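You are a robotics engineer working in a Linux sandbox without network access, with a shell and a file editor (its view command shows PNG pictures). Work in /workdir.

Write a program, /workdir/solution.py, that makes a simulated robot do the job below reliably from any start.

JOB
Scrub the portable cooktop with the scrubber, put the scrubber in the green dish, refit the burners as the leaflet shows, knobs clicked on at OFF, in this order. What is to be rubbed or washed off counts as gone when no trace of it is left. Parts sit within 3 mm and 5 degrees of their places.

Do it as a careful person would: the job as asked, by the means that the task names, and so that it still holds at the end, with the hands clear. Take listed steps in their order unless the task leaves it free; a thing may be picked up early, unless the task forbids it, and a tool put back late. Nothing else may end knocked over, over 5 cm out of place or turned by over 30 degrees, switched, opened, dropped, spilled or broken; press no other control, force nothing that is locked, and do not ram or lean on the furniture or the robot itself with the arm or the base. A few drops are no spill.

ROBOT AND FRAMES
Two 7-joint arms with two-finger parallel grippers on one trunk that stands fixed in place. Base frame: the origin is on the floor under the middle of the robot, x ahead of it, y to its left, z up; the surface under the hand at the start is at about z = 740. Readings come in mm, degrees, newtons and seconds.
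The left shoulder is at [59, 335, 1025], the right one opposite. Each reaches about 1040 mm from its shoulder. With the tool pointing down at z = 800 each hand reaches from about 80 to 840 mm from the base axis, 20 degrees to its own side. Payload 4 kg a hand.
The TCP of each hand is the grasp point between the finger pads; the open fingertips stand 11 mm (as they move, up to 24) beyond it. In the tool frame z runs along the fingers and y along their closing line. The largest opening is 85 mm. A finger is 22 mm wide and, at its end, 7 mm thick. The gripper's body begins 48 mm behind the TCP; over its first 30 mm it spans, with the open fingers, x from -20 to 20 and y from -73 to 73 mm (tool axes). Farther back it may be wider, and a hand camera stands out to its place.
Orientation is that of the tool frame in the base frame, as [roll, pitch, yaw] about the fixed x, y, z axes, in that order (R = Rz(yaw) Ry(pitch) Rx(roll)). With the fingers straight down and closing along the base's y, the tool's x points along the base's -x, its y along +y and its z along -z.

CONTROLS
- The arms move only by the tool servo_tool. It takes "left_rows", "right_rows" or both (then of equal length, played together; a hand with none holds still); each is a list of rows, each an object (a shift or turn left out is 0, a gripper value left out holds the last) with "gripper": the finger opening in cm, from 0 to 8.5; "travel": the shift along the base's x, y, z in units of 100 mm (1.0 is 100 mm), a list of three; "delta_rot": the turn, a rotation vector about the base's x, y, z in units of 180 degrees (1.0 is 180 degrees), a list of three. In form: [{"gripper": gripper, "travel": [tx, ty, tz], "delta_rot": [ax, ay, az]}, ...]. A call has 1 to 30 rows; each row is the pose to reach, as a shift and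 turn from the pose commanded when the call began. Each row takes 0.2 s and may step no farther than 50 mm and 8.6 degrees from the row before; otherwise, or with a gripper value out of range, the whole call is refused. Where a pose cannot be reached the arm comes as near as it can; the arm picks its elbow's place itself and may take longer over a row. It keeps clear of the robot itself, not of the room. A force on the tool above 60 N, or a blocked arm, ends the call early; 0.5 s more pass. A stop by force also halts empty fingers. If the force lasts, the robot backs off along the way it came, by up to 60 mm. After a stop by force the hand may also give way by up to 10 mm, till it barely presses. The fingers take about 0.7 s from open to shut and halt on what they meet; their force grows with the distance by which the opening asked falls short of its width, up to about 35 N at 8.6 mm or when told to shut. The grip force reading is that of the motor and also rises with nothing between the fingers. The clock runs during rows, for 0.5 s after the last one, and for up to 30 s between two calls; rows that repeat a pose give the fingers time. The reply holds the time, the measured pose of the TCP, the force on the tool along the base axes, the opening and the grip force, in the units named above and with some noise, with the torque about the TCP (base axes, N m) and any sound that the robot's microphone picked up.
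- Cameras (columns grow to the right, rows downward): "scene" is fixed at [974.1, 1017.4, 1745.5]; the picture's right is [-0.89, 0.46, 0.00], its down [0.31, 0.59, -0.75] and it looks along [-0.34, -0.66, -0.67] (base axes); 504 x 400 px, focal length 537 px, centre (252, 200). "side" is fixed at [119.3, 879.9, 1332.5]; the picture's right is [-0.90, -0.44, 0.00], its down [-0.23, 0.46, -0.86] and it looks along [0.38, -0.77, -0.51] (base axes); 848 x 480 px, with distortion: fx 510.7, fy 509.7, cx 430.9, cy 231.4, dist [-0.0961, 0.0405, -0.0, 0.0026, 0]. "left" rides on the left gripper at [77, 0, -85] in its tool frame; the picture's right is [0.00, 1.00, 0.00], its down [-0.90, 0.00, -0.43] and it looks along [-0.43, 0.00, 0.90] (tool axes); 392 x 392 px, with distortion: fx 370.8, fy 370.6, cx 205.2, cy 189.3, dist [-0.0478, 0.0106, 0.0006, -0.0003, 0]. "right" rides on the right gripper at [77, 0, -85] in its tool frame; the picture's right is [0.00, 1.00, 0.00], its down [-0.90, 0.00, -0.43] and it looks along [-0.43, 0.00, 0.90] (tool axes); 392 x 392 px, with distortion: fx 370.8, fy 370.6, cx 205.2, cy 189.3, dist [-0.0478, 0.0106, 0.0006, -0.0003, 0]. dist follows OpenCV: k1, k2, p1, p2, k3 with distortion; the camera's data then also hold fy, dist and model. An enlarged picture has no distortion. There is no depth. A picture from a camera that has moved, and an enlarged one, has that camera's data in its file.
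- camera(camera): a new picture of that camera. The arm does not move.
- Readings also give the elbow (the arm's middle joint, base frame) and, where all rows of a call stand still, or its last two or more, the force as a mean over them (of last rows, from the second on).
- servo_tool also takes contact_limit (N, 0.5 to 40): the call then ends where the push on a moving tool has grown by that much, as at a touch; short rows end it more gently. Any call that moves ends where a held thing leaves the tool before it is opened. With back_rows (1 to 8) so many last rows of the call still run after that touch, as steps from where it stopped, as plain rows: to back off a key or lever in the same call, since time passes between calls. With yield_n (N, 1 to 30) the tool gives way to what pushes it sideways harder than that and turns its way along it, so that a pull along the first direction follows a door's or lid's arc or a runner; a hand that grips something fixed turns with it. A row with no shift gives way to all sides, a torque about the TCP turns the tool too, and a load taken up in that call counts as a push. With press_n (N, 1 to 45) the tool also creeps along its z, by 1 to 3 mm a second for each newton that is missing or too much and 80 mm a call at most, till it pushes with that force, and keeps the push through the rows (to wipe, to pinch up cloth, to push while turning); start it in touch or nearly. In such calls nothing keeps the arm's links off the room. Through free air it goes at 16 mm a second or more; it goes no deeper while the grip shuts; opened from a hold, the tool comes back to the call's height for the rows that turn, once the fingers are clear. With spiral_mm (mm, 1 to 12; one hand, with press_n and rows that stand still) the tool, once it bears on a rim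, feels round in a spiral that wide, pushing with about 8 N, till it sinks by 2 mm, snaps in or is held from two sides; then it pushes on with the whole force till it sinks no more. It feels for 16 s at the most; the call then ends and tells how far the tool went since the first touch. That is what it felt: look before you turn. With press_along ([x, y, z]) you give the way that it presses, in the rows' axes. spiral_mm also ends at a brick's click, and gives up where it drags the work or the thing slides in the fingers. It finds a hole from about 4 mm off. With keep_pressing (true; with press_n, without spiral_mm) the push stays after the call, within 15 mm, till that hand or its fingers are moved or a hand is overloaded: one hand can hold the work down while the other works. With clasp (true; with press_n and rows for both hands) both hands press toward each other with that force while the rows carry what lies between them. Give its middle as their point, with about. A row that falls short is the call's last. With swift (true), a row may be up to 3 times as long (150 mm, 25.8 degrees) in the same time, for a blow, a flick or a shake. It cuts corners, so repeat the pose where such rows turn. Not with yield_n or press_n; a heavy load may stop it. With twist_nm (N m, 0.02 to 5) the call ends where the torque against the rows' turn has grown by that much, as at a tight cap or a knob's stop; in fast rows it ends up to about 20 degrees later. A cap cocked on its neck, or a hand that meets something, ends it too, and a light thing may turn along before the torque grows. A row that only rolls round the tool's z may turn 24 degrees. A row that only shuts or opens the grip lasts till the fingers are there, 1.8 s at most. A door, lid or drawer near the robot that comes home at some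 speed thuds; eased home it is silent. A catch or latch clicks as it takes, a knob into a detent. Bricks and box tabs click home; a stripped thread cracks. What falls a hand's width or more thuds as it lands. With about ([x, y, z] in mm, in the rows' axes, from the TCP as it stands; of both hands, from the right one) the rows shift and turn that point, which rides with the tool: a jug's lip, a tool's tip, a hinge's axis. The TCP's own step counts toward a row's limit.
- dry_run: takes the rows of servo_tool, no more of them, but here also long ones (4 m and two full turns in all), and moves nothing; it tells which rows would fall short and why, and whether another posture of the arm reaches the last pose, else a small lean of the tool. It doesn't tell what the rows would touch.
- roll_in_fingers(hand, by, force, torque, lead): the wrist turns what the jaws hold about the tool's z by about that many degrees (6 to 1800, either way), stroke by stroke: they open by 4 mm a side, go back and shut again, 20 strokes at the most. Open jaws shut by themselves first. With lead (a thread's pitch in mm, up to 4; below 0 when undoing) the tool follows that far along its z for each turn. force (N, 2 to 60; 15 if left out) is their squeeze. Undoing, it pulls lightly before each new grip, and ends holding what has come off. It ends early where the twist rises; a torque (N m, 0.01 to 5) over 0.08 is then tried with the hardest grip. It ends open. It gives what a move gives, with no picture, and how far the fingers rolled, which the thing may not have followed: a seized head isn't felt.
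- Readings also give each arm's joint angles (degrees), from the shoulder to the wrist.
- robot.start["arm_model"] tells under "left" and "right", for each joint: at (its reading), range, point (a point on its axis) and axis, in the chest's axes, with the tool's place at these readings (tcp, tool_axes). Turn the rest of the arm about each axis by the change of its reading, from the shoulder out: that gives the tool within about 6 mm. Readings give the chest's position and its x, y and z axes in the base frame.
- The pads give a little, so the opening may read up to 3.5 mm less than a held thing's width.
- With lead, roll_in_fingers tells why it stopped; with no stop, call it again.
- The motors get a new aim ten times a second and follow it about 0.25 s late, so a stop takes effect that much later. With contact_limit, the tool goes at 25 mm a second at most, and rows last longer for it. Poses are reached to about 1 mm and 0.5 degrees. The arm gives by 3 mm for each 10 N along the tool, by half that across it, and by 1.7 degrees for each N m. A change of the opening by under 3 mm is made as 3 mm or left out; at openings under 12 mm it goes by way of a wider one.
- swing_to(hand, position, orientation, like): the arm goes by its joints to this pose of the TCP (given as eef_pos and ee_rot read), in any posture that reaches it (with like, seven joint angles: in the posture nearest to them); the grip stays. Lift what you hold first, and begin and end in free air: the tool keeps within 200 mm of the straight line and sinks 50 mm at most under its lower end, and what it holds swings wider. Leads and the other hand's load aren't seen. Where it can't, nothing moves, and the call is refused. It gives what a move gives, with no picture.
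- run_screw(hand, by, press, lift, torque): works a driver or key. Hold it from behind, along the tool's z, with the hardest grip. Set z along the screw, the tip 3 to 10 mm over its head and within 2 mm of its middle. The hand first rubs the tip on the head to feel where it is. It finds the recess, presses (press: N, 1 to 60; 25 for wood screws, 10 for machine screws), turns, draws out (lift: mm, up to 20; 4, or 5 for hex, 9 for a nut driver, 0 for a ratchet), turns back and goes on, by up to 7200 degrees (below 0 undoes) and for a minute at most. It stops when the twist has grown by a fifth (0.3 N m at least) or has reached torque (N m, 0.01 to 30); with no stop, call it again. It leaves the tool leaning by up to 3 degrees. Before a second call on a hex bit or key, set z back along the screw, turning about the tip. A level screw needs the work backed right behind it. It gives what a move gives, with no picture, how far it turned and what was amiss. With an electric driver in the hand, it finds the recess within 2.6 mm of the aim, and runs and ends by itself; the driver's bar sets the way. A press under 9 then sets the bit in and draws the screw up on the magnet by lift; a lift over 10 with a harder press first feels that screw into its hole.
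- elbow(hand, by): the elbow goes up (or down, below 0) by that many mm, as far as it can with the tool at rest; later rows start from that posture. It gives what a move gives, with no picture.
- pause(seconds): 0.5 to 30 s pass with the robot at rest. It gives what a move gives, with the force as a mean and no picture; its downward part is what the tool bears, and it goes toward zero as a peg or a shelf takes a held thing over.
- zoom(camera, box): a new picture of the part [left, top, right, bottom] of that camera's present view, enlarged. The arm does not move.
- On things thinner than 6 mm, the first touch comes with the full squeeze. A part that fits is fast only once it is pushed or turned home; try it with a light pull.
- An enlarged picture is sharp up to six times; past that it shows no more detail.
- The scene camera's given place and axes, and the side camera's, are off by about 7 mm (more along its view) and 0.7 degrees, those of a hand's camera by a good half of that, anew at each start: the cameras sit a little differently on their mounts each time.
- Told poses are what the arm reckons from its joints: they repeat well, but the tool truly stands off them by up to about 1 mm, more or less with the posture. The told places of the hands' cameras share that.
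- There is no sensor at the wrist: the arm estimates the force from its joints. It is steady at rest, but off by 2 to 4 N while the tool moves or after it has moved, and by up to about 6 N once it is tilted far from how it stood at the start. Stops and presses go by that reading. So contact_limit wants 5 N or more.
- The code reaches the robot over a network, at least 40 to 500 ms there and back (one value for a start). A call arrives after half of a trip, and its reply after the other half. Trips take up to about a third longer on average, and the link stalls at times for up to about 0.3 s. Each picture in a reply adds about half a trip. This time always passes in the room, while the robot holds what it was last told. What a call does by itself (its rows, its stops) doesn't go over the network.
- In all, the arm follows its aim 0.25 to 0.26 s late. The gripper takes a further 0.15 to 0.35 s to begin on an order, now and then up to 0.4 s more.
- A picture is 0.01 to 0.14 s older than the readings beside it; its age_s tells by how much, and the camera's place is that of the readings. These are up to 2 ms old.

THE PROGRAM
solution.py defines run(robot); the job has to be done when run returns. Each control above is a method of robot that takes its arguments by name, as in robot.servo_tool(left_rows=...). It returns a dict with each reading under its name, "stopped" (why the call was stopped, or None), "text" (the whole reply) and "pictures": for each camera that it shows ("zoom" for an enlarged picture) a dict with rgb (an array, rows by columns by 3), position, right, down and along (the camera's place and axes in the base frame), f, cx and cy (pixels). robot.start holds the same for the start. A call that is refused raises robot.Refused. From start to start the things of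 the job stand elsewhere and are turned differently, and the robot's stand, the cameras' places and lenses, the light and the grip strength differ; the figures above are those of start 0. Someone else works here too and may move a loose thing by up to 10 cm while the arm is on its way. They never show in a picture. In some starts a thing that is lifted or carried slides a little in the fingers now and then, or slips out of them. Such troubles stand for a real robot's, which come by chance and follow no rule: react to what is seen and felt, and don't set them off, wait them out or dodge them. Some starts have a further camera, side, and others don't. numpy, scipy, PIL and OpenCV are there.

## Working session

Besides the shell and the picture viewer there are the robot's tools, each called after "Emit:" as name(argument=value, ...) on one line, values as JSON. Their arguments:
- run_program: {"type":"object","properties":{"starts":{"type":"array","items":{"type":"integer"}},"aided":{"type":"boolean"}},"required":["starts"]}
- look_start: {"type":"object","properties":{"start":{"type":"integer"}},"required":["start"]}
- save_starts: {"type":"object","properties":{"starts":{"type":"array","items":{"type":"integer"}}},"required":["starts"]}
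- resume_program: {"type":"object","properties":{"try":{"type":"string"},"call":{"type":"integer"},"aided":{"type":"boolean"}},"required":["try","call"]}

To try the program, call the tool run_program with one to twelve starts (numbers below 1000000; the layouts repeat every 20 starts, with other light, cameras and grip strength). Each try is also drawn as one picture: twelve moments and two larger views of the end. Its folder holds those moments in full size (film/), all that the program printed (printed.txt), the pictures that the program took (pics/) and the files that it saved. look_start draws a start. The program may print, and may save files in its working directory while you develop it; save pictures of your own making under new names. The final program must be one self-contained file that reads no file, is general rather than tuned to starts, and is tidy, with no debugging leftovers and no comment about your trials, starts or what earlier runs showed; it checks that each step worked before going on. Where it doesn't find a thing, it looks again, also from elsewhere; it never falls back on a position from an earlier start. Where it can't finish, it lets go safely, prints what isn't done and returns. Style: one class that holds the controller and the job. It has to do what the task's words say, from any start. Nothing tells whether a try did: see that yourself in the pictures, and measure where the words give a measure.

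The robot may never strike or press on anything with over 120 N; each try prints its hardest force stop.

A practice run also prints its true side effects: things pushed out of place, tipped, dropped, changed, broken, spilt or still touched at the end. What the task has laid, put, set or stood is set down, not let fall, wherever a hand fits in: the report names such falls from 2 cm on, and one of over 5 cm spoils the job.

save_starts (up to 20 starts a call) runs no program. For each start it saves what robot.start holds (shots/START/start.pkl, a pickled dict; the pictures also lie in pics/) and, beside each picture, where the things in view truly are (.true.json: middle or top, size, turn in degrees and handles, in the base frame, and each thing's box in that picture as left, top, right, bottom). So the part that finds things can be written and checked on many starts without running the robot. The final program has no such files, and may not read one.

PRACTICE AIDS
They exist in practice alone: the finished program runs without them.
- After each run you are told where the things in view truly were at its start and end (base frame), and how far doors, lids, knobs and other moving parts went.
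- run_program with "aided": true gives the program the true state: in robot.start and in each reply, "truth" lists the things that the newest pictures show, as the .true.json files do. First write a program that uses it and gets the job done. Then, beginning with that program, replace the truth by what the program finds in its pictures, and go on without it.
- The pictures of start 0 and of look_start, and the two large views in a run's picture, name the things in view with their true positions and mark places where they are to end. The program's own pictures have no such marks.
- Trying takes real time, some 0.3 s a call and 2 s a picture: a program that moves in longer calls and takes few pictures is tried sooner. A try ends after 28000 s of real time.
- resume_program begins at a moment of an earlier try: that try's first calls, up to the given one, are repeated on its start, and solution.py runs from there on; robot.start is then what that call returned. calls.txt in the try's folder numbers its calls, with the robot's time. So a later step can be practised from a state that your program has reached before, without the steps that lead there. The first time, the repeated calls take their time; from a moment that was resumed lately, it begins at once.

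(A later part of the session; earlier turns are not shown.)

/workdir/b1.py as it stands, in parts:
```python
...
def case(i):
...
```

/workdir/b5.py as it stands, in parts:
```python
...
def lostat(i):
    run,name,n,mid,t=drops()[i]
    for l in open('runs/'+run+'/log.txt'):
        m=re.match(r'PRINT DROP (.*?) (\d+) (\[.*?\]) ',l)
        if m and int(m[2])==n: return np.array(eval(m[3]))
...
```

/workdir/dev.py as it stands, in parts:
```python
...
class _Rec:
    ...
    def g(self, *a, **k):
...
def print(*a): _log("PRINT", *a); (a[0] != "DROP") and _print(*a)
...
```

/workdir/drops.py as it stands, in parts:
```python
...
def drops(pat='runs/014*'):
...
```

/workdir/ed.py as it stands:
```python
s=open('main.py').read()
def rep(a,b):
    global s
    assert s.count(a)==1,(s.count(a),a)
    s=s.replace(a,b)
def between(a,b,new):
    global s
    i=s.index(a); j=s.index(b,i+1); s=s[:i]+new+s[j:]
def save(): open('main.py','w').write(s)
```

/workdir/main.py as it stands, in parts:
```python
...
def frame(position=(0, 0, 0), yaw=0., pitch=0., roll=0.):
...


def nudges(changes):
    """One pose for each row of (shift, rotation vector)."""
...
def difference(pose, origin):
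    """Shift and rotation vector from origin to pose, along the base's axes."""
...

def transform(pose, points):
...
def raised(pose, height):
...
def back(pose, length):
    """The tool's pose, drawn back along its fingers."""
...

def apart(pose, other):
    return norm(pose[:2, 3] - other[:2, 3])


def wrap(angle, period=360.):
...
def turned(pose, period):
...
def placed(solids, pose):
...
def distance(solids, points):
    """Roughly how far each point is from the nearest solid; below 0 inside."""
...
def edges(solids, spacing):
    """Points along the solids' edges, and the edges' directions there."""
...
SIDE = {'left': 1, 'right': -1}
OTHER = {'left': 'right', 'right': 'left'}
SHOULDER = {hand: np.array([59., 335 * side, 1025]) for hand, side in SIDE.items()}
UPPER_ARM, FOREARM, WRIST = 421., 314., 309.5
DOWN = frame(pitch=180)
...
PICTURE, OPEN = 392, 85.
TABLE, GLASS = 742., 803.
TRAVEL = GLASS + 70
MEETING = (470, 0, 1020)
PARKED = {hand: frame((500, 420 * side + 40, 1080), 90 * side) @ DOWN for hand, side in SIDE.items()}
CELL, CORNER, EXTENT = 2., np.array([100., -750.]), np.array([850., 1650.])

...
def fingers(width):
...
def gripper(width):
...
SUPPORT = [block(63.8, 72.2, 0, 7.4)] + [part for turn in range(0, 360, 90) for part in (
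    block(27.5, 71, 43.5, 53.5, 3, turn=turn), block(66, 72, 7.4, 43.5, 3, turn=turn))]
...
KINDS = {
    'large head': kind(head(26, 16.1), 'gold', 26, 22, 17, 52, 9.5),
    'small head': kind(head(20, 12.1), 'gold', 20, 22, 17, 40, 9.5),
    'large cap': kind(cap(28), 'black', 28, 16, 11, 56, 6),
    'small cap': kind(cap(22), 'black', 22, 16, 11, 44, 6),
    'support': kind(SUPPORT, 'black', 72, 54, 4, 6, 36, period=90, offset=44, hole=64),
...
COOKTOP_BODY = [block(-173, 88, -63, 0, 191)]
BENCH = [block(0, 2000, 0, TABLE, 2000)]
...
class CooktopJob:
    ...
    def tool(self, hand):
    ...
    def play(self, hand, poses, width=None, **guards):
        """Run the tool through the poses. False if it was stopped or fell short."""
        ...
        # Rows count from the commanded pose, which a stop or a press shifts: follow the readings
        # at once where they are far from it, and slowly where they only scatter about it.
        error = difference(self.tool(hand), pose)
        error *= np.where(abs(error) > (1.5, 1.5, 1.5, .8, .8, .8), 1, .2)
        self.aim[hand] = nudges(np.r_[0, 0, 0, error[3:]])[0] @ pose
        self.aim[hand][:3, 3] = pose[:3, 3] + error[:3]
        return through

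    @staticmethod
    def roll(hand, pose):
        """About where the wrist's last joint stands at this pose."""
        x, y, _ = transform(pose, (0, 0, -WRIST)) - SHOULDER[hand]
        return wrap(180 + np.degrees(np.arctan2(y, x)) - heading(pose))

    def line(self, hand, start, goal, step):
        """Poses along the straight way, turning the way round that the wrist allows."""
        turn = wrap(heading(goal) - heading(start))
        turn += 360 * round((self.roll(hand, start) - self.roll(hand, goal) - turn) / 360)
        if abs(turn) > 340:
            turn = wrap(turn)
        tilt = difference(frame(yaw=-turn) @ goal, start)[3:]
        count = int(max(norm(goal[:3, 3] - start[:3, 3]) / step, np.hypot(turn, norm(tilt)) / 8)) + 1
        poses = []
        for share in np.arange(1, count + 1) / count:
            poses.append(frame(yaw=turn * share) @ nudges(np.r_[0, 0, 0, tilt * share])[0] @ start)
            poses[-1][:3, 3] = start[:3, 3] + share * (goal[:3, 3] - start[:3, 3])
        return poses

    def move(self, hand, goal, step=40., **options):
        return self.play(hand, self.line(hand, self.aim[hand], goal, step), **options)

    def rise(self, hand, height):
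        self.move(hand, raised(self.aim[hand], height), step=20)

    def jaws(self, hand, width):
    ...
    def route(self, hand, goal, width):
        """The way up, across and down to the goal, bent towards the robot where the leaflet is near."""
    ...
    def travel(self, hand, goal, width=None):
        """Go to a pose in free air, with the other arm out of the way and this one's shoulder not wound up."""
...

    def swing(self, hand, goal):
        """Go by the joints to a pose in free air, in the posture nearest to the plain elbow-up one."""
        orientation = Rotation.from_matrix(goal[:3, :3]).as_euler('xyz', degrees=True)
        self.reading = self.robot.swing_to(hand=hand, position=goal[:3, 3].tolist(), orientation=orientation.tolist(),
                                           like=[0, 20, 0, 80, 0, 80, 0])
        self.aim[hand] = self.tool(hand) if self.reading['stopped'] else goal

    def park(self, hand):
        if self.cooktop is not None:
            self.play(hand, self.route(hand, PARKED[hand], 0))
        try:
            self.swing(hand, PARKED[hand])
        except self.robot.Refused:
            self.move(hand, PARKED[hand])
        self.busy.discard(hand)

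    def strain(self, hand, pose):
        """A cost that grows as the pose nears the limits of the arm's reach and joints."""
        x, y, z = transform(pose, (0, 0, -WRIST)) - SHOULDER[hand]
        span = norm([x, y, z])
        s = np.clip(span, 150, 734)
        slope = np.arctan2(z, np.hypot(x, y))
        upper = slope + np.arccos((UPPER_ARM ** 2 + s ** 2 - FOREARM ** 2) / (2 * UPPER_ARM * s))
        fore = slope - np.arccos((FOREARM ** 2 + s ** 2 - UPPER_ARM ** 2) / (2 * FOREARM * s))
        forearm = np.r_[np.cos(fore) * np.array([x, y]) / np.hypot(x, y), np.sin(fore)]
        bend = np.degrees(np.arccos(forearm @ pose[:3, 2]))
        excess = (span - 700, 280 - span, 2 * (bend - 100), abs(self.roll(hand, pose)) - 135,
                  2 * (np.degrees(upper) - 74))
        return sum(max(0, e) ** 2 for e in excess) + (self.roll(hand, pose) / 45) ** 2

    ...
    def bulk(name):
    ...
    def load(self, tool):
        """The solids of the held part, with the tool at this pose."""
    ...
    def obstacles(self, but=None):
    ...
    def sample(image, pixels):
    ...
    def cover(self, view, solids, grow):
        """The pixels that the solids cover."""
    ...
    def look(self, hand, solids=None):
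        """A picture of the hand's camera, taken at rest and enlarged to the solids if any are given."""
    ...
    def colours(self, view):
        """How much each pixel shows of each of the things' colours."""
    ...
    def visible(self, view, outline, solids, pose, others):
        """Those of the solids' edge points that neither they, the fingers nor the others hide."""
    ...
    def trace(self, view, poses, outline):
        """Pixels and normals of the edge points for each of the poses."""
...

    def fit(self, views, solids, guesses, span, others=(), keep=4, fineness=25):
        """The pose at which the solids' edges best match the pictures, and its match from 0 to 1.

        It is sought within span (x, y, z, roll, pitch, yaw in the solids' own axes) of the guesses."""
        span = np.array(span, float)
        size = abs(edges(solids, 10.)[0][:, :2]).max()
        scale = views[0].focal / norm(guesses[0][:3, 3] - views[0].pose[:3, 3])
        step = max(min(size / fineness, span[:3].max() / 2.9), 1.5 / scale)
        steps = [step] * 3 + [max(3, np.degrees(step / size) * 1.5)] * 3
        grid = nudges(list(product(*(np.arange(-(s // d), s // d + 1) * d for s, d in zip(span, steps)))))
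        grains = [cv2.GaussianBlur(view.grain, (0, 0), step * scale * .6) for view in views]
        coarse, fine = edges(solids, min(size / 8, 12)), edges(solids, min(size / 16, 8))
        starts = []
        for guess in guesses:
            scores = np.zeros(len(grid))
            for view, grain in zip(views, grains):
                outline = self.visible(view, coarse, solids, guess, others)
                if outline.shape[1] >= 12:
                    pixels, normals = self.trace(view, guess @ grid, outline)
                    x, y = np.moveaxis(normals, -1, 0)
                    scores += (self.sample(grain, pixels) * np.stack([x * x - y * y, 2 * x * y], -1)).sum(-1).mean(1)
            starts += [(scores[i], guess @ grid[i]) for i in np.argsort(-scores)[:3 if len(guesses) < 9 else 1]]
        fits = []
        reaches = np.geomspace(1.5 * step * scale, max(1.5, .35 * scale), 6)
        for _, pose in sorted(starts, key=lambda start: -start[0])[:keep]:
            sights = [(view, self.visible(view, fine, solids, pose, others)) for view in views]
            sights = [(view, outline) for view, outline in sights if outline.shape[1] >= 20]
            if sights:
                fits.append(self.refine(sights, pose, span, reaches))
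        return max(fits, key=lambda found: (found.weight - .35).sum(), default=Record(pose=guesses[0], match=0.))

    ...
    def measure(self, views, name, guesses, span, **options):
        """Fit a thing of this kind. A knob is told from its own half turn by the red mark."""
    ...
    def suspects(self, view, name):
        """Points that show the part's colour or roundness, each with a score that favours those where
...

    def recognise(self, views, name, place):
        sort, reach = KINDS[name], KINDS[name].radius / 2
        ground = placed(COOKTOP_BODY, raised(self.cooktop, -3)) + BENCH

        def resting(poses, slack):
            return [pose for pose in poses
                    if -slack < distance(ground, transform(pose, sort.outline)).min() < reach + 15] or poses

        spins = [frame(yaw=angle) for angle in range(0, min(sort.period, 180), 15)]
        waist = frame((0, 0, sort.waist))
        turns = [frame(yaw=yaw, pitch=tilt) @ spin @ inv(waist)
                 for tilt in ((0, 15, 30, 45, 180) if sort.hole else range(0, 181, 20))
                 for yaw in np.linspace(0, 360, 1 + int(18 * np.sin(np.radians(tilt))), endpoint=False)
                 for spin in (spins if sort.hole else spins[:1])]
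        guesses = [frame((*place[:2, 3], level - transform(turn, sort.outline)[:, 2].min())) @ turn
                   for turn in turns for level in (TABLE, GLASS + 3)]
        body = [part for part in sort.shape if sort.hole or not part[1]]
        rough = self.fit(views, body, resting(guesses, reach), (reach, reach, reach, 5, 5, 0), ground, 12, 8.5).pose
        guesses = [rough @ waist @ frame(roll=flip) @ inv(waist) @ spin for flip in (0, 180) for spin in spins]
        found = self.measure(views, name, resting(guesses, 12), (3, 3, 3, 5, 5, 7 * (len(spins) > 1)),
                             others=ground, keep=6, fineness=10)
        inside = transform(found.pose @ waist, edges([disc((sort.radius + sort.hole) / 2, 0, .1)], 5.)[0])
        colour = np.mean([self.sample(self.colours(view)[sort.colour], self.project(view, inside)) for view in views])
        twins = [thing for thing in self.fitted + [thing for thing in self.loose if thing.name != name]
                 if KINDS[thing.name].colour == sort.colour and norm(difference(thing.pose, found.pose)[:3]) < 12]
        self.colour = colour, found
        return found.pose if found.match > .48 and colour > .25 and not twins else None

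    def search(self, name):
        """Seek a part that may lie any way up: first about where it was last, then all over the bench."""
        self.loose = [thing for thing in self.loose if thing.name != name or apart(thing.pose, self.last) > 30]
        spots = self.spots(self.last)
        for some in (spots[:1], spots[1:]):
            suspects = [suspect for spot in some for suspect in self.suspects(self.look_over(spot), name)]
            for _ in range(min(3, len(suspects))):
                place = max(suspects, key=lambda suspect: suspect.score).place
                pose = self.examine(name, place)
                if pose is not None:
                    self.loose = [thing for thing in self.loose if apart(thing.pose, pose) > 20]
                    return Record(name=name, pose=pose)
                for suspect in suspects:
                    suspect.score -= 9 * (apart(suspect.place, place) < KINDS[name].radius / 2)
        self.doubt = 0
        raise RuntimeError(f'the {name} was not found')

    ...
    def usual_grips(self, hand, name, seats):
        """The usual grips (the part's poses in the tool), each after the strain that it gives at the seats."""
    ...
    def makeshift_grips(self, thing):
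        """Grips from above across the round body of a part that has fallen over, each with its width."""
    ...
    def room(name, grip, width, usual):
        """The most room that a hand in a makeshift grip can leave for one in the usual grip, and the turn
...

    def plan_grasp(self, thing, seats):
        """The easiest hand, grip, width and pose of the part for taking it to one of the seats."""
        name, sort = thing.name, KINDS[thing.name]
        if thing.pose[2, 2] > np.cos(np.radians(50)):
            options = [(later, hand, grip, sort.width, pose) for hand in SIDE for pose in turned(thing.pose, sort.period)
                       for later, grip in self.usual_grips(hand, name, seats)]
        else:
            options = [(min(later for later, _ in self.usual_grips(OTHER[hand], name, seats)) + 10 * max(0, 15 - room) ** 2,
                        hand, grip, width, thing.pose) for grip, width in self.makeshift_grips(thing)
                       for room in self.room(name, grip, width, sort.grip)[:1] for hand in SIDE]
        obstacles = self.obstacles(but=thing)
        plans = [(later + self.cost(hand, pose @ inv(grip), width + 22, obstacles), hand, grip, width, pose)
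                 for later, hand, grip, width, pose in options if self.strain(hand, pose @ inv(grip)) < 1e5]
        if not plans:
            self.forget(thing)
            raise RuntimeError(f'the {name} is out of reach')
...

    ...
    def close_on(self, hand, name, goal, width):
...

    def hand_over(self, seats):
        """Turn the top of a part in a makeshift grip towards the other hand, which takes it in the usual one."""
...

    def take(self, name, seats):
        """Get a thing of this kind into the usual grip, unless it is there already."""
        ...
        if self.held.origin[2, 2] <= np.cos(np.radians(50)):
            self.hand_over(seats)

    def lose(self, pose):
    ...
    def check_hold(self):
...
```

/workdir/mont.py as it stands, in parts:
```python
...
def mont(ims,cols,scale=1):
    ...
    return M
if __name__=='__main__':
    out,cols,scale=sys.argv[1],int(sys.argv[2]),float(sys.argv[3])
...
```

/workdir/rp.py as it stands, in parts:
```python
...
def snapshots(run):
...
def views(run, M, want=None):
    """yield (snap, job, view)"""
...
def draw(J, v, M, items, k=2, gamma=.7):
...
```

View /workdir/v/a.png

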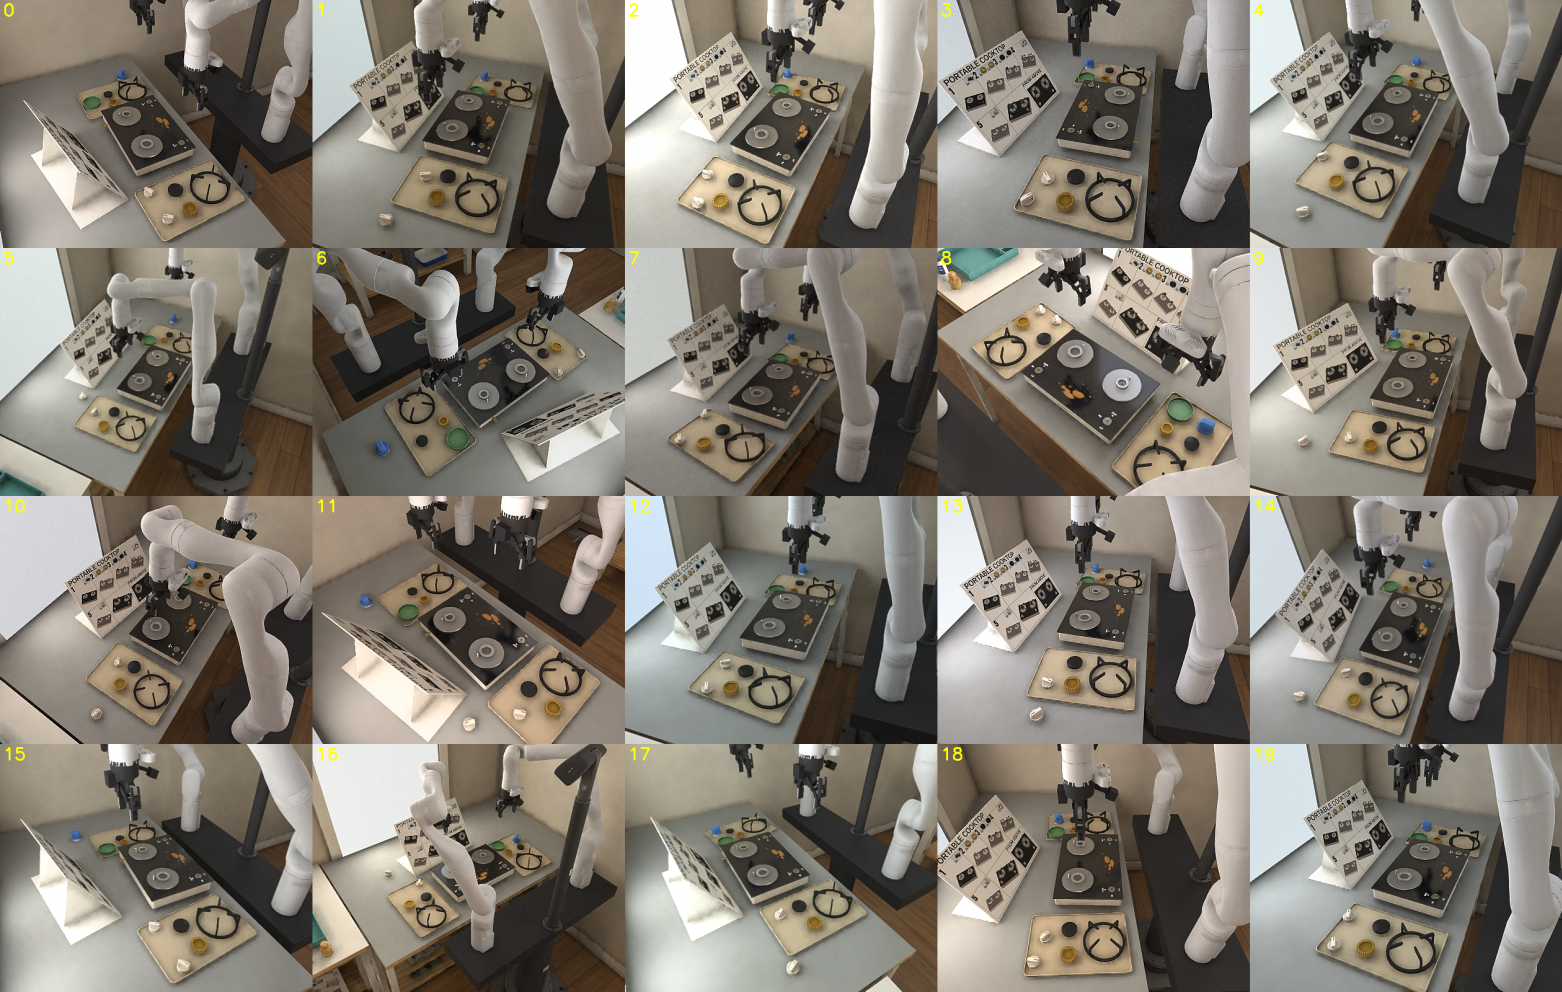

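```bash
cd /workdir && python - <<'E'
import glob,pickle,numpy as np,rp
for d in sorted(glob.glob('runs/01[3456]_*')):
    try: st,calls=pickle.load(open(d+'/rec.pkl','rb'))
    except Exception: continue
    cy=[s['state']['cooktop'] for s in rp.snapshots(d[5:])][-1][1,3]
    e=[(c[2]['right_elbow'][1],i+1,c[0]) for i,c in enumerate(calls) if isinstance(c[2],dict) and 'right_elbow' in c[2]]
    m=min(e); print(d[5:],round(cy),m,round(m[0]-cy), any('leant' in c[2]['text'] for c in calls if isinstance(c[2],dict)))
E
```

```text
013_start112 105 (-358.9, 201, 'servo_tool') -464 False
013_start113 8 (-445.9, 40, 'servo_tool') -454 False
013_start114 66 (-452.9, 112, 'servo_tool') -518 False
013_start115 -46 (-510.0, 107, 'servo_tool') -464 False
013_start116 96 (-423.0, 106, 'servo_tool') -519 False
013_start117 18 (-367.0, 112, 'servo_tool') -385 False
013_start118 -38 (-632.0, 79, 'servo_tool') -594 False
013_start119 13 (-457.1, 40, 'servo_tool') -470 False
013_start120 101 (-360.9, 186, 'servo_tool') -462 False
013_start121 67 (-360.9, 186, 'servo_tool') -428 False
013_start124 113 (-419.0, 106, 'servo_tool') -532 False
014_start110 57 (-350.9, 119, 'servo_tool') -408 False
014_start111 168 (-359.0, 53, 'servo_tool') -527 False
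014_start113 8 (-421.0, 127, 'servo_tool') -429 False
014_start115 -46 (-402.9, 235, 'servo_tool') -357 False
014_start118 -39 (-350.0, 1, 'swing_to') -311 False
015_start125 105 (-373.1, 107, 'servo_tool') -478 False
015_start126 56 (-365.0, 106, 'servo_tool') -421 False
015_start127 113 (-408.1, 49, 'servo_tool') -522 False
015_start128 11 (-402.0, 118, 'servo_tool') -413 False
015_start129 112 (-372.0, 110, 'servo_tool') -484 False
015_start130 57 (-371.8, 109, 'servo_tool') -428 False
015_start138 -39 (-432.9, 63, 'servo_tool') -394 False
015_start142 111 (-376.1, 107, 'servo_tool') -487 False
016_start0 99 (-486.2, 1, 'swing_to') -586 False
016_start21 66 (-575.0, 74, 'swing_to') -641 True
016_start23 12 (-530.8, 402, 'servo_tool') -543 False
016_start25 104 (-503.9, 270, 'servo_tool') -608 False
```

```bash
cd /workdir && cat > c2.py <<'E'
"""replay recognise on recorded examine triples"""
import main as M, rp, cv2, numpy as np, sys, re, time, glob, pickle
from main import *
def triples(pat):
    out=[]
    for d in sorted(glob.glob('runs/'+pat)):
        n=0
        for l in open(d+'/log.txt'):
            m=re.match(r'#(\d+) zoom',l)
            if m: ns=(out and [] or []) ; hist.append(int(m[1]))
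            m=re.match(r'    EXAMINE (.*?) \[(.*?)\] .* TRUE (.*)',l)
            if m: out.append((d[5:],m[1],hist[-3:],[float(x) for x in m[2].split()],eval(m[3])))
    return out
hist=[]
def load(c):
    run,name,ns,place,tr=c
    vs=list(rp.views(run,M,lambda s:s['n'] in ns))
    mid,t=min(tr,key=lambda t:norm(np.subtract(t[0],place)[:2])) if tr else ([0,0,0],0)
    return vs[-1][1],[v for _,_,v in vs],name,frame(place),np.array(mid),t
def old():
    from b1 import case
    from b5 import lostat
    from drops import drops
    for i,d in enumerate(drops()):
        def f(i=i):
            name,mid,t,J,vs=case(i); J.last=frame(lostat(i))
            sus=sorted(J.suspects(vs[0],name),key=lambda s:-s.score)
            return J,vs[1:],name,[s for s in sus if norm(s.place[:2,3]-mid[:2])<KINDS[name].radius*.55][0].place,mid,t[0]
        yield f'old{i}',d[1],f
def allcases(pat='01[6-9]*'):
    return list(old())+[(f'{c[0]}:{c[2][0]}',c[1],lambda c=c:load(c)) for c in triples(pat)]
def tilt(P): return np.degrees(np.arccos(np.clip(P[2,2],-1,1)))
if __name__=='__main__':
    want,k,m=sys.argv[1],int(sys.argv[2]),int(sys.argv[3])
    for tag,name,f in [c for c in allcases() if re.search(want,c[1]+' '+c[0])][k::m]:
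        J,vs,name,place,mid,t=f(); t0=time.time()
        pose=J.recognise(vs,name,place); col,g=J.colour
        err=norm(transform(g.pose,(0,0,KINDS[name].height/2))-mid); good=err<3 and abs(t-tilt(g.pose))<6
        print(tag,name,'off',round(norm(place[:2,3]-mid[:2])),'tilt',t,round(tilt(g.pose)),'err',round(err,1),'match',round(g.match,2),'n',len(getattr(g,'weight',[])),'col',round(col,2),pose is not None,round(time.time()-t0),'s',['missed','WRONG'][pose is not None] if not good else ['REJECTED',''][pose is not None],flush=True)
E
cat > par.sh <<'E'
#!/bin/bash
export OMP_NUM_THREADS=1; cd /workdir; python $1 "$2" 0 2 > /tmp/o1 2>&1 & python $1 "$2" 1 2 > /tmp/o2 2>&1; wait; sort -V /tmp/o1 /tmp/o2
E
chmod +x par.sh; python - <<'E'
import sys; sys.path.insert(0,'.')
from c2 import *
from mont import mont
ims=[]
for tag,name,f in allcases():
    if tag in('016_start23:242','016_start23:315'):
        J,vs,name,place,mid,t=f(); J.recognise(vs,name,place); g=J.colour[1]
        ims+=[rp.draw(J,v,M,[(SUPPORT,g.pose,(0,255,0))],k=1) for v in vs]
cv2.imwrite('v/a.png',mont(ims,3,1))
E
```

```text
(no output)
```

View /workdir/v/a.png

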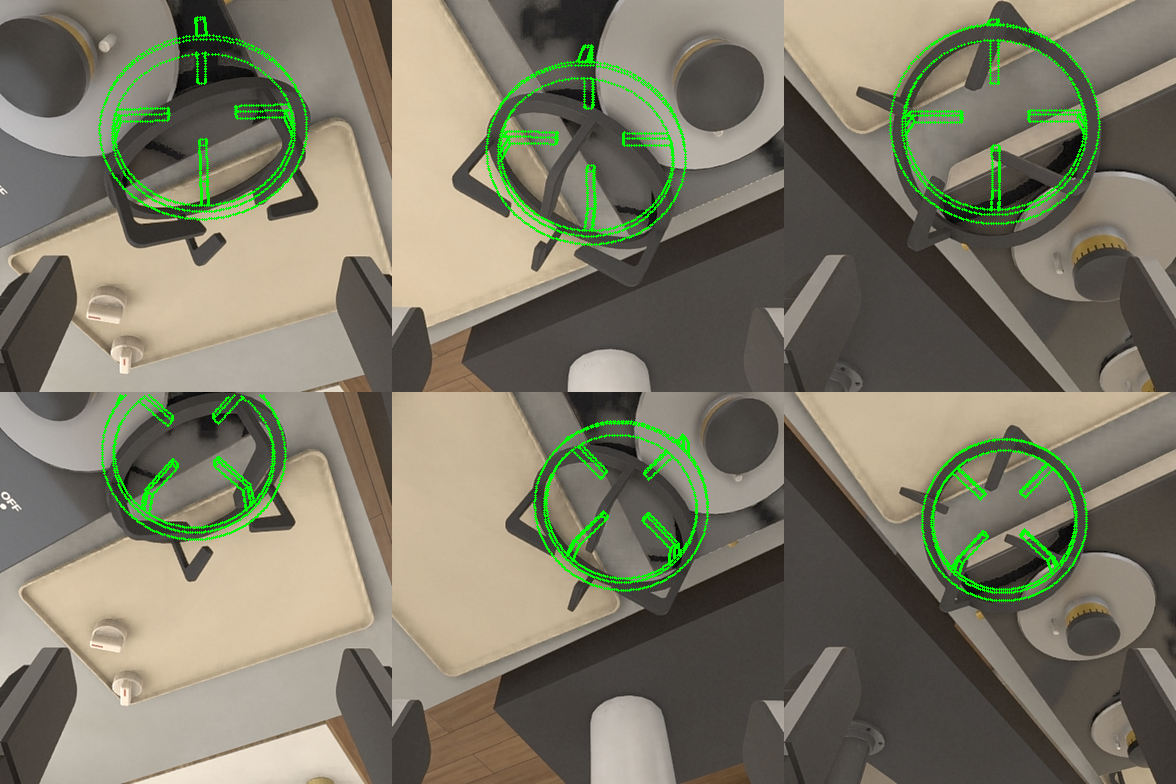

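```bash
cd /workdir && cat > /tmp/e.py <<'E'
exec(open('ed.py').read())
rep(""".sum(-1).mean(1)
            starts += [(scores[i], guess @ grid[i]) for i in np.argsort(-scores)[:3 if len(guesses) < 9 else 1]]
""",""".sum((1, 2))
            best = [(scores[i], guess @ grid[i]) for i in np.argsort(-scores)[:3]]
            best = [(score, pose) for score, pose in best if distance(ground, transform(pose, coarse[0])).min() > -step - 3]
            starts += best[:3 if len(guesses) < 9 else 1]
""")
rep("def fit(self, views, solids, guesses, span, others=(), keep=4, fineness=25):","def fit(self, views, solids, guesses, span, others=(), ground=(), keep=4, fineness=25):")
rep("""        It is sought within span (x, y, z, roll, pitch, yaw in the solids' own axes) of the guesses.\"\"\"
        span = np.array(span, float)
""","""        It is sought within span (x, y, z, roll, pitch, yaw in the solids' own axes) of the guesses.
        The others and the ground may hide the solids, and these cannot be sunk into the ground.\"\"\"
        span, others = np.array(span, float), [*others, *ground]
""")
between("    def recognise(","    def search(",'''    def recognise(self, views, name, place):
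        sort, reach = KINDS[name], KINDS[name].radius / 2
        ground = placed(COOKTOP_BODY, raised(self.cooktop, -3)) + BENCH
        spins = [frame(yaw=angle) for angle in range(0, min(sort.period, 180), 15)]
        waist = frame((0, 0, sort.waist))
        turns = [frame(yaw=yaw, pitch=tilt) @ spin @ inv(waist)
                 for tilt in ((0, 15, 30, 45, 180) if sort.hole else range(0, 181, 20))
                 for yaw in np.linspace(0, 360, 1 + int(18 * np.sin(np.radians(tilt))), endpoint=False)
                 for spin in (spins if sort.hole else spins[:1])]
        guesses = [frame((*place[:2, 3], level - transform(turn, sort.outline)[:, 2].min())) @ turn
                   for turn in turns for level in (TABLE, GLASS + 3)]
        guesses = [pose for pose in guesses if abs(distance(ground, transform(pose, sort.outline)).min() - 8) < reach + 8]
        body = [part for part in sort.shape if sort.hole or not part[1]]
        rough = self.fit(views, body, guesses or [place], (reach, reach, reach, 5, 5, 0), ground=ground, keep=12, fineness=8.5)
        guesses = [rough.pose @ waist @ frame(roll=flip) @ inv(waist) @ spin for flip in (0, 180) for spin in spins]
        found = self.measure(views, name, guesses, (3, 3, 3, 5, 5, 7 * (len(spins) > 1)), ground=ground, keep=6, fineness=10)
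        shape = placed(sort.shape, found.pose)
        colour = max(np.average(self.colours(view)[sort.colour], weights=self.cover(view, shape, 0) + 1e-6) for view in views)
        twins = [thing for thing in self.fitted + [thing for thing in self.loose if thing.name != name]
                 if KINDS[thing.name].colour == sort.colour and norm(difference(thing.pose, found.pose)[:3]) < 12]
        self.colour = colour, found
        return found.pose if found.match > .48 and colour > .08 and not twins else None

''')
save()
E
python /tmp/e.py; ./par.sh c2.py support
```

```text
016_start23:242 support off 22 tilt 36 40 err 1.4 match 0.43 n 1497 col 0.73 False 30 s REJECTED
016_start23:252 support off 58 tilt 36 45 err 2.3 match 0.0 n 0 col 0.81 False 30 s missed
016_start23:262 support off 90 tilt 36 2 err 104.2 match 0.24 n 1522 col 0.53 False 29 s missed
016_start23:305 support off 29 tilt 36 40 err 1.9 match 0.41 n 1486 col 0.76 False 33 s REJECTED
016_start23:315 support off 8 tilt 36 38 err 1.8 match 0.56 n 1471 col 0.72 True 32 s 
016_start23:325 support off 136 tilt 36 16 err 112.3 match 0.0 n 0 col 0.44 False 28 s missed
016_start23:395 support off 1 tilt 0 0 err 0.4 match 0.68 n 1419 col 0.43 True 19 s 
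016_start23:533 support off 223 tilt 0 14 err 207.3 match 0.0 n 0 col 0.44 False 27 s missed
016_start23:555 support off 223 tilt 0 2 err 196.7 match 0.0 n 0 col 0.46 False 28 s missed
016_start23:577 support off 223 tilt 0 3 err 197.0 match 0.0 n 0 col 0.46 False 29 s missed
016_start23:599 support off 223 tilt 0 3 err 196.8 match 0.0 n 0 col 0.49 False 27 s missed
016_start23:619 support off 201 tilt 0 3 err 201.5 match 0.0 n 0 col 0.47 False 27 s missed
016_start23:641 support off 223 tilt 0 3 err 197.1 match 0.0 n 0 col 0.48 False 27 s missed
016_start25:249 support off 1 tilt 0 0 err 0.7 match 0.73 n 1524 col 0.39 True 21 s 
016_start25:292 support off 26 tilt 38 37 err 0.6 match 0.64 n 1476 col 0.74 True 29 s 
old6 support off 3 tilt 41 41 err 1.1 match 0.69 n 1018 col 0.6 True 21 s 
old7 support off 26 tilt 40 40 err 0.6 match 0.55 n 1040 col 0.84 True 21 s 
old14 support off 9 tilt 6 2 err 7.2 match 0.48 n 990 col 0.69 True 18 s WRONG
old15 support off 10 tilt 10 10 err 0.6 match 0.59 n 1024 col 0.76 True 19 s 
old22 support off 5 tilt 33 33 err 0.7 match 0.61 n 1017 col 0.76 True 20 s 
old30 support off 21 tilt 44 44 err 1.2 match 0.56 n 972 col 0.81 True 20 s 
old31 support off 13 tilt 20 19 err 0.9 match 0.52 n 1033 col 0.9 True 20 s 
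old38 support off 6 tilt 3 3 err 0.8 match 0.57 n 1023 col 0.8 True 20 s 
old39 support off 26 tilt 35 35 err 0.5 match 0.63 n 1010 col 0.64 True 21 s 
```

```bash
cd /workdir && cat > /tmp/e.py <<'E'
exec(open('ed.py').read())
between("            scores = np.zeros(len(grid))\n","            best = [(scores[i]",'''            outlines = [self.visible(view, coarse, solids, guess, others) for view in views]
            scores = np.concatenate([sum(map(self.agreement, views, grains, [guess @ some] * len(views), outlines))
                                     for some in np.array_split(grid, 1 + len(grid) // 1000)])
''')
rep("    def fit(self, views,",'''    def agreement(self, view, grain, poses, outline):
        """For each pose, how well the edge points run along the picture's grain."""
        if not outline.size:
            return np.zeros(len(poses))
        pixels, normals = self.trace(view, poses, outline)
        x, y = np.moveaxis(normals, -1, 0)
        return (self.sample(grain, pixels) * np.stack([x * x - y * y, 2 * x * y], -1)).sum((1, 2))

    def fit(self, views,''')
rep("""        found = self.measure(views, name, guesses, (3, 3, 3, 5, 5, 7 * (len(spins) > 1)), ground=ground, keep=6, fineness=10)
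""","""        spin = 7 * (len(spins) > 1)
        found = self.fit(views, sort.shape, guesses, (3, 3, 3, 5, 5, spin), ground=ground, keep=6, fineness=10)
        found = self.measure(views, name, [found.pose], (*[reach / 6] * 3, 7, 7, spin), ground=ground)
""")
save()
E
python /tmp/e.py; ./par.sh c2.py 'support (old|016_start25|016_start23:(2|3))'
```

```text
016_start23:242 support off 22 tilt 36 36 err 0.7 match 0.64 n 1505 col 0.77 True 33 s 
016_start23:252 support off 58 tilt 36 40 err 2.9 match 0.39 n 1384 col 0.82 False 31 s REJECTED
016_start23:262 support off 90 tilt 36 6 err 103.8 match 0.24 n 1525 col 0.52 False 31 s missed
016_start23:305 support off 29 tilt 36 36 err 0.9 match 0.62 n 1493 col 0.8 True 31 s 
016_start23:315 support off 8 tilt 36 36 err 0.5 match 0.64 n 1502 col 0.72 True 34 s 
016_start23:325 support off 136 tilt 36 16 err 112.3 match 0.0 n 0 col 0.44 False 27 s missed
016_start23:395 support off 1 tilt 0 0 err 0.5 match 0.69 n 1522 col 0.43 True 22 s 
016_start25:249 support off 1 tilt 0 0 err 0.7 match 0.73 n 1524 col 0.39 True 22 s 
016_start25:292 support off 26 tilt 38 37 err 0.5 match 0.65 n 1479 col 0.74 True 33 s 
old6 support off 3 tilt 41 41 err 1.1 match 0.69 n 1007 col 0.6 True 24 s 
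old7 support off 26 tilt 40 40 err 0.6 match 0.56 n 1028 col 0.84 True 23 s 
old14 support off 9 tilt 6 7 err 0.4 match 0.62 n 1043 col 0.7 True 20 s 
old15 support off 10 tilt 10 10 err 0.6 match 0.59 n 1023 col 0.76 True 18 s 
old22 support off 5 tilt 33 33 err 0.7 match 0.61 n 1018 col 0.76 True 20 s 
old30 support off 21 tilt 44 44 err 1.2 match 0.56 n 970 col 0.81 True 20 s 
old31 support off 13 tilt 20 20 err 0.9 match 0.52 n 1029 col 0.9 True 20 s 
old38 support off 6 tilt 3 3 err 0.9 match 0.57 n 1032 col 0.81 True 19 s 
old39 support off 26 tilt 35 35 err 0.5 match 0.63 n 1004 col 0.64 True 20 s 
```

```bash
cd /workdir && cat > /tmp/e.py <<'E'
exec(open('ed.py').read())
rep("found.match > .48 and colour","found.match > .46 and colour")
rep('''def apart(pose, other):''','''def attitude(tool):
    """A tool's turn about the vertical, and the level rotation vector by which it then leans."""
    turn = np.degrees(np.arctan2(-tool[1, 0] - tool[0, 1], tool[1, 1] - tool[0, 0]))
    return turn, difference(tool, frame(yaw=turn) @ DOWN)[3:]


def apart(pose, other):''')
between("    @staticmethod\n    def roll(hand, pose):","    def move(",'''    @staticmethod
    def roll(hand, pose):
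        """About where the wrist's last joint stands at this pose."""
        x, y, _ = transform(pose, (0, 0, -WRIST)) - SHOULDER[hand]
        sideways = (y * pose[0, 2] - x * pose[1, 2]) / np.hypot(x, y)
        return wrap(180 + np.degrees(np.arctan2(y, x)) - attitude(pose)[0] + 45 * sideways)

    def line(self, hand, start, goal, step):
        """Poses along the straight way, turning the way round that the wrist allows."""
        (first, lean), (last, final) = attitude(start), attitude(goal)
        turn = wrap(last - first)
        turn += 360 * round((self.roll(hand, start) - self.roll(hand, goal) - turn) / 360)
        if abs(turn) > 340:
            turn = wrap(turn)
        count = int(max(norm(goal[:3, 3] - start[:3, 3]) / step, (abs(turn) + norm(final - lean)) / 8)) + 1
        ways = np.linspace([*start[:3, 3], *lean, first], [*goal[:3, 3], *final, first + turn], count + 1)[1:]
        return [nudges(way[:6])[0] @ frame(yaw=way[6]) @ DOWN for way in ways]

''')
between("    def swing(self, hand, goal):","    def strain(",'''    def park(self, hand):
        """Take the arm aside, into its plain elbow-up posture."""
        pose = frame((500, 420 * SIDE[hand] + 40, 1080), 90 * SIDE[hand]) @ DOWN
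        if self.cooktop is not None:
            self.play(hand, self.route(hand, pose, 0))
        try:
            self.reading = self.robot.swing_to(hand=hand, position=pose[:3, 3].tolist(), like=[0, 20, 0, 80, 0, 80, 90],
                                               orientation=[180, 0, -90 * SIDE[hand]])
            self.aim[hand] = self.tool(hand) if self.reading['stopped'] else pose
        except self.robot.Refused:
            self.move(hand, pose)
        self.busy.discard(hand)

''')
rep("MEETING = (470, 0, 1020)\nPARKED = {hand: frame((500, 420 * side + 40, 1080), 90 * side) @ DOWN for hand, side in SIDE.items()}\n","")
between("    @staticmethod\n    def room(","    def plan_grasp(",'''    @staticmethod
    def crowding(name, grip, width, usual):
        """A cost for the want of room between a hand in a makeshift grip and one in the usual grip."""
        points = transform(usual @ inv(grip), edges(gripper(width), 7)[0])
        return 10 * max(0, 15 - distance(gripper(KINDS[name].width + 22), points).min()) ** 2

''')
between("            options = [(min(later for later, _ in self.usual_grips(OTHER","        obstacles = self.obstacles(but=thing)",'''            later = {hand: min(later for later, _ in self.usual_grips(OTHER[hand], name, seats)) for hand in SIDE}
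            options = []
            for grip, width in self.makeshift_grips(thing):
                crowding = min(self.crowding(name, grip, width, usual) for usual in turned(sort.grip, min(sort.period, 180)))
                options += [(later[hand] + crowding, hand, grip, width, thing.pose) for hand in SIDE]
''')
between("    def hand_over(","    def take(",'''    def hand_over(self):
        """Turn the top of a part in a makeshift grip towards the other hand, which takes it in the usual one."""
        held, sort = self.held, KINDS[self.held.name]
        giver, taker = held.hand, OTHER[held.hand]
        meeting = frame((470, self.cooktop[1, 3] / 2 + 60, 1020))
        lean = np.degrees(np.arccos(-held.grip[2, 2])) / 2
        plans = []
        for yaw, usual in product((90, -90), turned(sort.grip, min(sort.period, 180))):
            pose = meeting @ frame(roll=-SIDE[giver] * lean) @ frame(yaw=yaw) @ DOWN @ held.grip
            strain = self.strain(giver, pose @ inv(held.grip)) + self.strain(taker, pose @ inv(usual)) - 1e3 * pose[2, 2]
            plans.append((strain + self.crowding(held.name, held.grip, held.width, usual), pose, usual))
        _, pose, usual = min(plans, key=lambda plan: plan[0])
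        self.travel(giver, pose @ inv(held.grip))
        self.busy.add(taker)
        try:
            for length in (110, 40):
                if not self.move(taker, back(pose @ inv(usual), length), width=min(sort.width + 22, OPEN)):
                    raise RuntimeError('the hands did not meet')
            view = self.look(taker, placed(self.bulk(held.name), pose))
            self.check_hold()
            found = self.measure([view], held.name, [pose], (6, 6, 6, 6, 6, 8 * (sort.period > 15)), fineness=12,
                                 others=placed(fingers(held.width), self.tool(giver)))
            if found.match < .4:
                raise RuntimeError(f'the {held.name} is not seen in the fingers')
            if found.pose[:3, 0] @ pose[:3, 0] < 0:
                usual = usual @ frame(yaw=180)
            self.close_on(taker, held.name, found.pose @ inv(usual), sort.width)
            self.held = Record(name=held.name, hand=taker, grip=usual, width=sort.width, failures=0,
                               origin=self.cooktop @ frame((-120, 0, 0), 90))
        finally:
            free = OTHER[self.held.hand] if self.held else taker
            self.jaws(free, min(self.width(free) + 22, OPEN))
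            self.move(free, back(self.aim[free], 90), step=20)
            self.park(free)
        self.check_hold()

''')
rep("            self.hand_over(seats)\n","            self.hand_over()\n")
save()
E
python /tmp/e.py; ./par.sh c2.py '(head|cap|knob|scrubber) '
```

```text
016_start0:82 scrubber off 12 tilt 151 151 err 0.9 match 0.77 n 842 col 0.15 True 9 s 
016_start0:92 scrubber off 72 tilt 151 77 err 96.7 match 0.29 n 1266 col 0.04 False 11 s missed
016_start0:102 scrubber off 41 tilt 151 5 err 47.9 match 0.0 n 0 col 0.0 False 10 s missed
016_start0:150 scrubber off 2 tilt 151 152 err 1.3 match 0.76 n 856 col 0.17 True 9 s 
016_start0:160 scrubber off 12 tilt 151 152 err 0.8 match 0.73 n 851 col 0.16 True 9 s 
016_start0:169 scrubber off 109 tilt 151 12 err 128.6 match 0.17 n 1209 col 0.0 False 9 s missed
016_start0:262 scrubber off 5 tilt 151 151 err 0.9 match 0.75 n 860 col 0.17 True 9 s 
016_start0:272 scrubber off 139 tilt 151 38 err 148.0 match 0.0 n 0 col 0.0 False 9 s missed
016_start0:282 scrubber off 132 tilt 151 19 err 138.1 match 0.0 n 0 col 0.0 False 8 s missed
016_start0:327 scrubber off 10 tilt 151 151 err 0.9 match 0.78 n 844 col 0.15 True 9 s 
016_start0:337 scrubber off 6 tilt 151 152 err 0.6 match 0.72 n 862 col 0.18 True 9 s 
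016_start0:347 scrubber off 136 tilt 151 2 err 152.5 match 0.22 n 1233 col 0.0 False 9 s missed
016_start0:439 scrubber off 5 tilt 151 152 err 0.7 match 0.71 n 839 col 0.15 True 9 s 
016_start0:449 scrubber off 139 tilt 151 2 err 152.2 match 0.21 n 1273 col 0.0 False 9 s missed
016_start0:459 scrubber off 132 tilt 151 23 err 132.4 match 0.17 n 1278 col 0.0 False 9 s missed
016_start0:504 scrubber off 10 tilt 151 152 err 1.0 match 0.71 n 842 col 0.16 True 9 s 
016_start0:514 scrubber off 6 tilt 151 152 err 0.8 match 0.73 n 864 col 0.18 True 10 s 
016_start0:524 scrubber off 130 tilt 151 4 err 140.0 match 0.0 n 0 col 0.0 False 9 s missed
016_start21:87 scrubber off 1 tilt 0 0 err 0.5 match 0.65 n 1324 col 0.95 True 10 s 
016_start21:136 small head off 3 tilt 0 0 err 0.5 match 0.78 n 982 col 0.85 True 6 s 
016_start21:202 large cap off 0 tilt 180 180 err 1.2 match 0.64 n 922 col 0.97 True 4 s 
016_start21:237 large cap off 1 tilt 180 180 err 1.0 match 0.65 n 922 col 0.97 True 4 s 
016_start21:278 large cap off 1 tilt 180 180 err 1.2 match 0.63 n 921 col 0.98 True 4 s 
016_start21:319 large cap off 1 tilt 180 180 err 1.7 match 0.65 n 922 col 0.97 True 4 s 
016_start23:162 large cap off 1 tilt 162 162 err 0.6 match 0.64 n 719 col 0.99 True 7 s 
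016_start25:120 small head off 1 tilt 0 0 err 0.3 match 0.81 n 976 col 0.87 True 6 s 
016_start25:164 large head off 4 tilt 34 34 err 0.6 match 0.77 n 1026 col 0.92 True 7 s 
old0 small head off 1 tilt 0 0 err 0.6 match 0.8 n 649 col 0.85 True 4 s 
old1 large cap off 3 tilt 0 0 err 0.5 match 0.72 n 297 col 0.96 True 2 s 
old2 small cap off 0 tilt 158 159 err 0.7 match 0.56 n 370 col 1.0 True 3 s 
old3 knob off 4 tilt 131 131 err 0.9 match 0.66 n 612 col 1.69 True 6 s 
old4 knob off 0 tilt 0 0 err 0.3 match 0.7 n 888 col 1.68 True 6 s 
old5 scrubber off 9 tilt 113 114 err 0.9 match 0.66 n 818 col 0.72 True 6 s 
old8 large head off 6 tilt 0 0 err 0.9 match 0.81 n 688 col 0.92 True 4 s 
old9 large cap off 1 tilt 0 1 err 0.9 match 0.59 n 298 col 0.99 True 2 s 
old10 small cap off 2 tilt 0 0 err 1.5 match 0.74 n 302 col 0.79 True 2 s 
old11 knob off 2 tilt 0 1 err 1.3 match 0.68 n 855 col 1.62 True 6 s 
old12 knob off 3 tilt 17 16 err 0.8 match 0.66 n 852 col 1.47 True 7 s 
old13 scrubber off 2 tilt 0 1 err 1.6 match 0.63 n 869 col 0.91 True 6 s 
old16 large head off 0 tilt 0 0 err 0.8 match 0.77 n 691 col 0.91 True 4 s 
old17 large cap off 5 tilt 0 1 err 0.5 match 0.68 n 299 col 0.99 True 2 s 
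old18 small cap off 1 tilt 0 0 err 0.4 match 0.7 n 303 col 1.0 True 2 s 
old19 knob off 0 tilt 0 1 err 1.0 match 0.66 n 856 col 1.45 True 6 s 
old20 knob off 2 tilt 16 16 err 0.9 match 0.63 n 874 col 1.45 True 6 s 
old21 scrubber off 3 tilt 0 0 err 0.8 match 0.65 n 826 col 0.92 True 7 s 
old23 small head off 5 tilt 0 0 err 1.0 match 0.81 n 648 col 0.85 True 4 s 
old24 large head off 4 tilt 0 0 err 1.0 match 0.82 n 689 col 0.92 True 4 s 
old25 large cap off 9 tilt 66 66 err 0.5 match 0.66 n 374 col 0.98 True 3 s 
old26 small cap off 2 tilt 180 180 err 1.2 match 0.68 n 573 col 0.99 True 3 s 
old27 knob off 1 tilt 19 18 err 0.6 match 0.66 n 856 col 1.43 True 7 s 
old28 knob off 8 tilt 180 180 err 0.9 match 0.73 n 445 col 1.48 True 6 s 
old29 scrubber off 3 tilt 0 1 err 1.5 match 0.6 n 865 col 0.92 True 7 s 
old32 small head off 2 tilt 0 0 err 1.0 match 0.79 n 649 col 0.88 True 4 s 
old33 large head off 6 tilt 0 0 err 0.3 match 0.79 n 686 col 0.89 True 5 s 
old34 large cap off 3 tilt 0 0 err 0.8 match 0.74 n 297 col 0.99 True 3 s 
old35 small cap off 3 tilt 0 0 err 0.7 match 0.72 n 302 col 0.92 True 3 s 
old36 knob off 0 tilt 0 1 err 0.5 match 0.69 n 876 col 1.37 True 6 s 
old37 scrubber off 2 tilt 0 2 err 1.1 match 0.58 n 847 col 0.91 True 7 s 
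```

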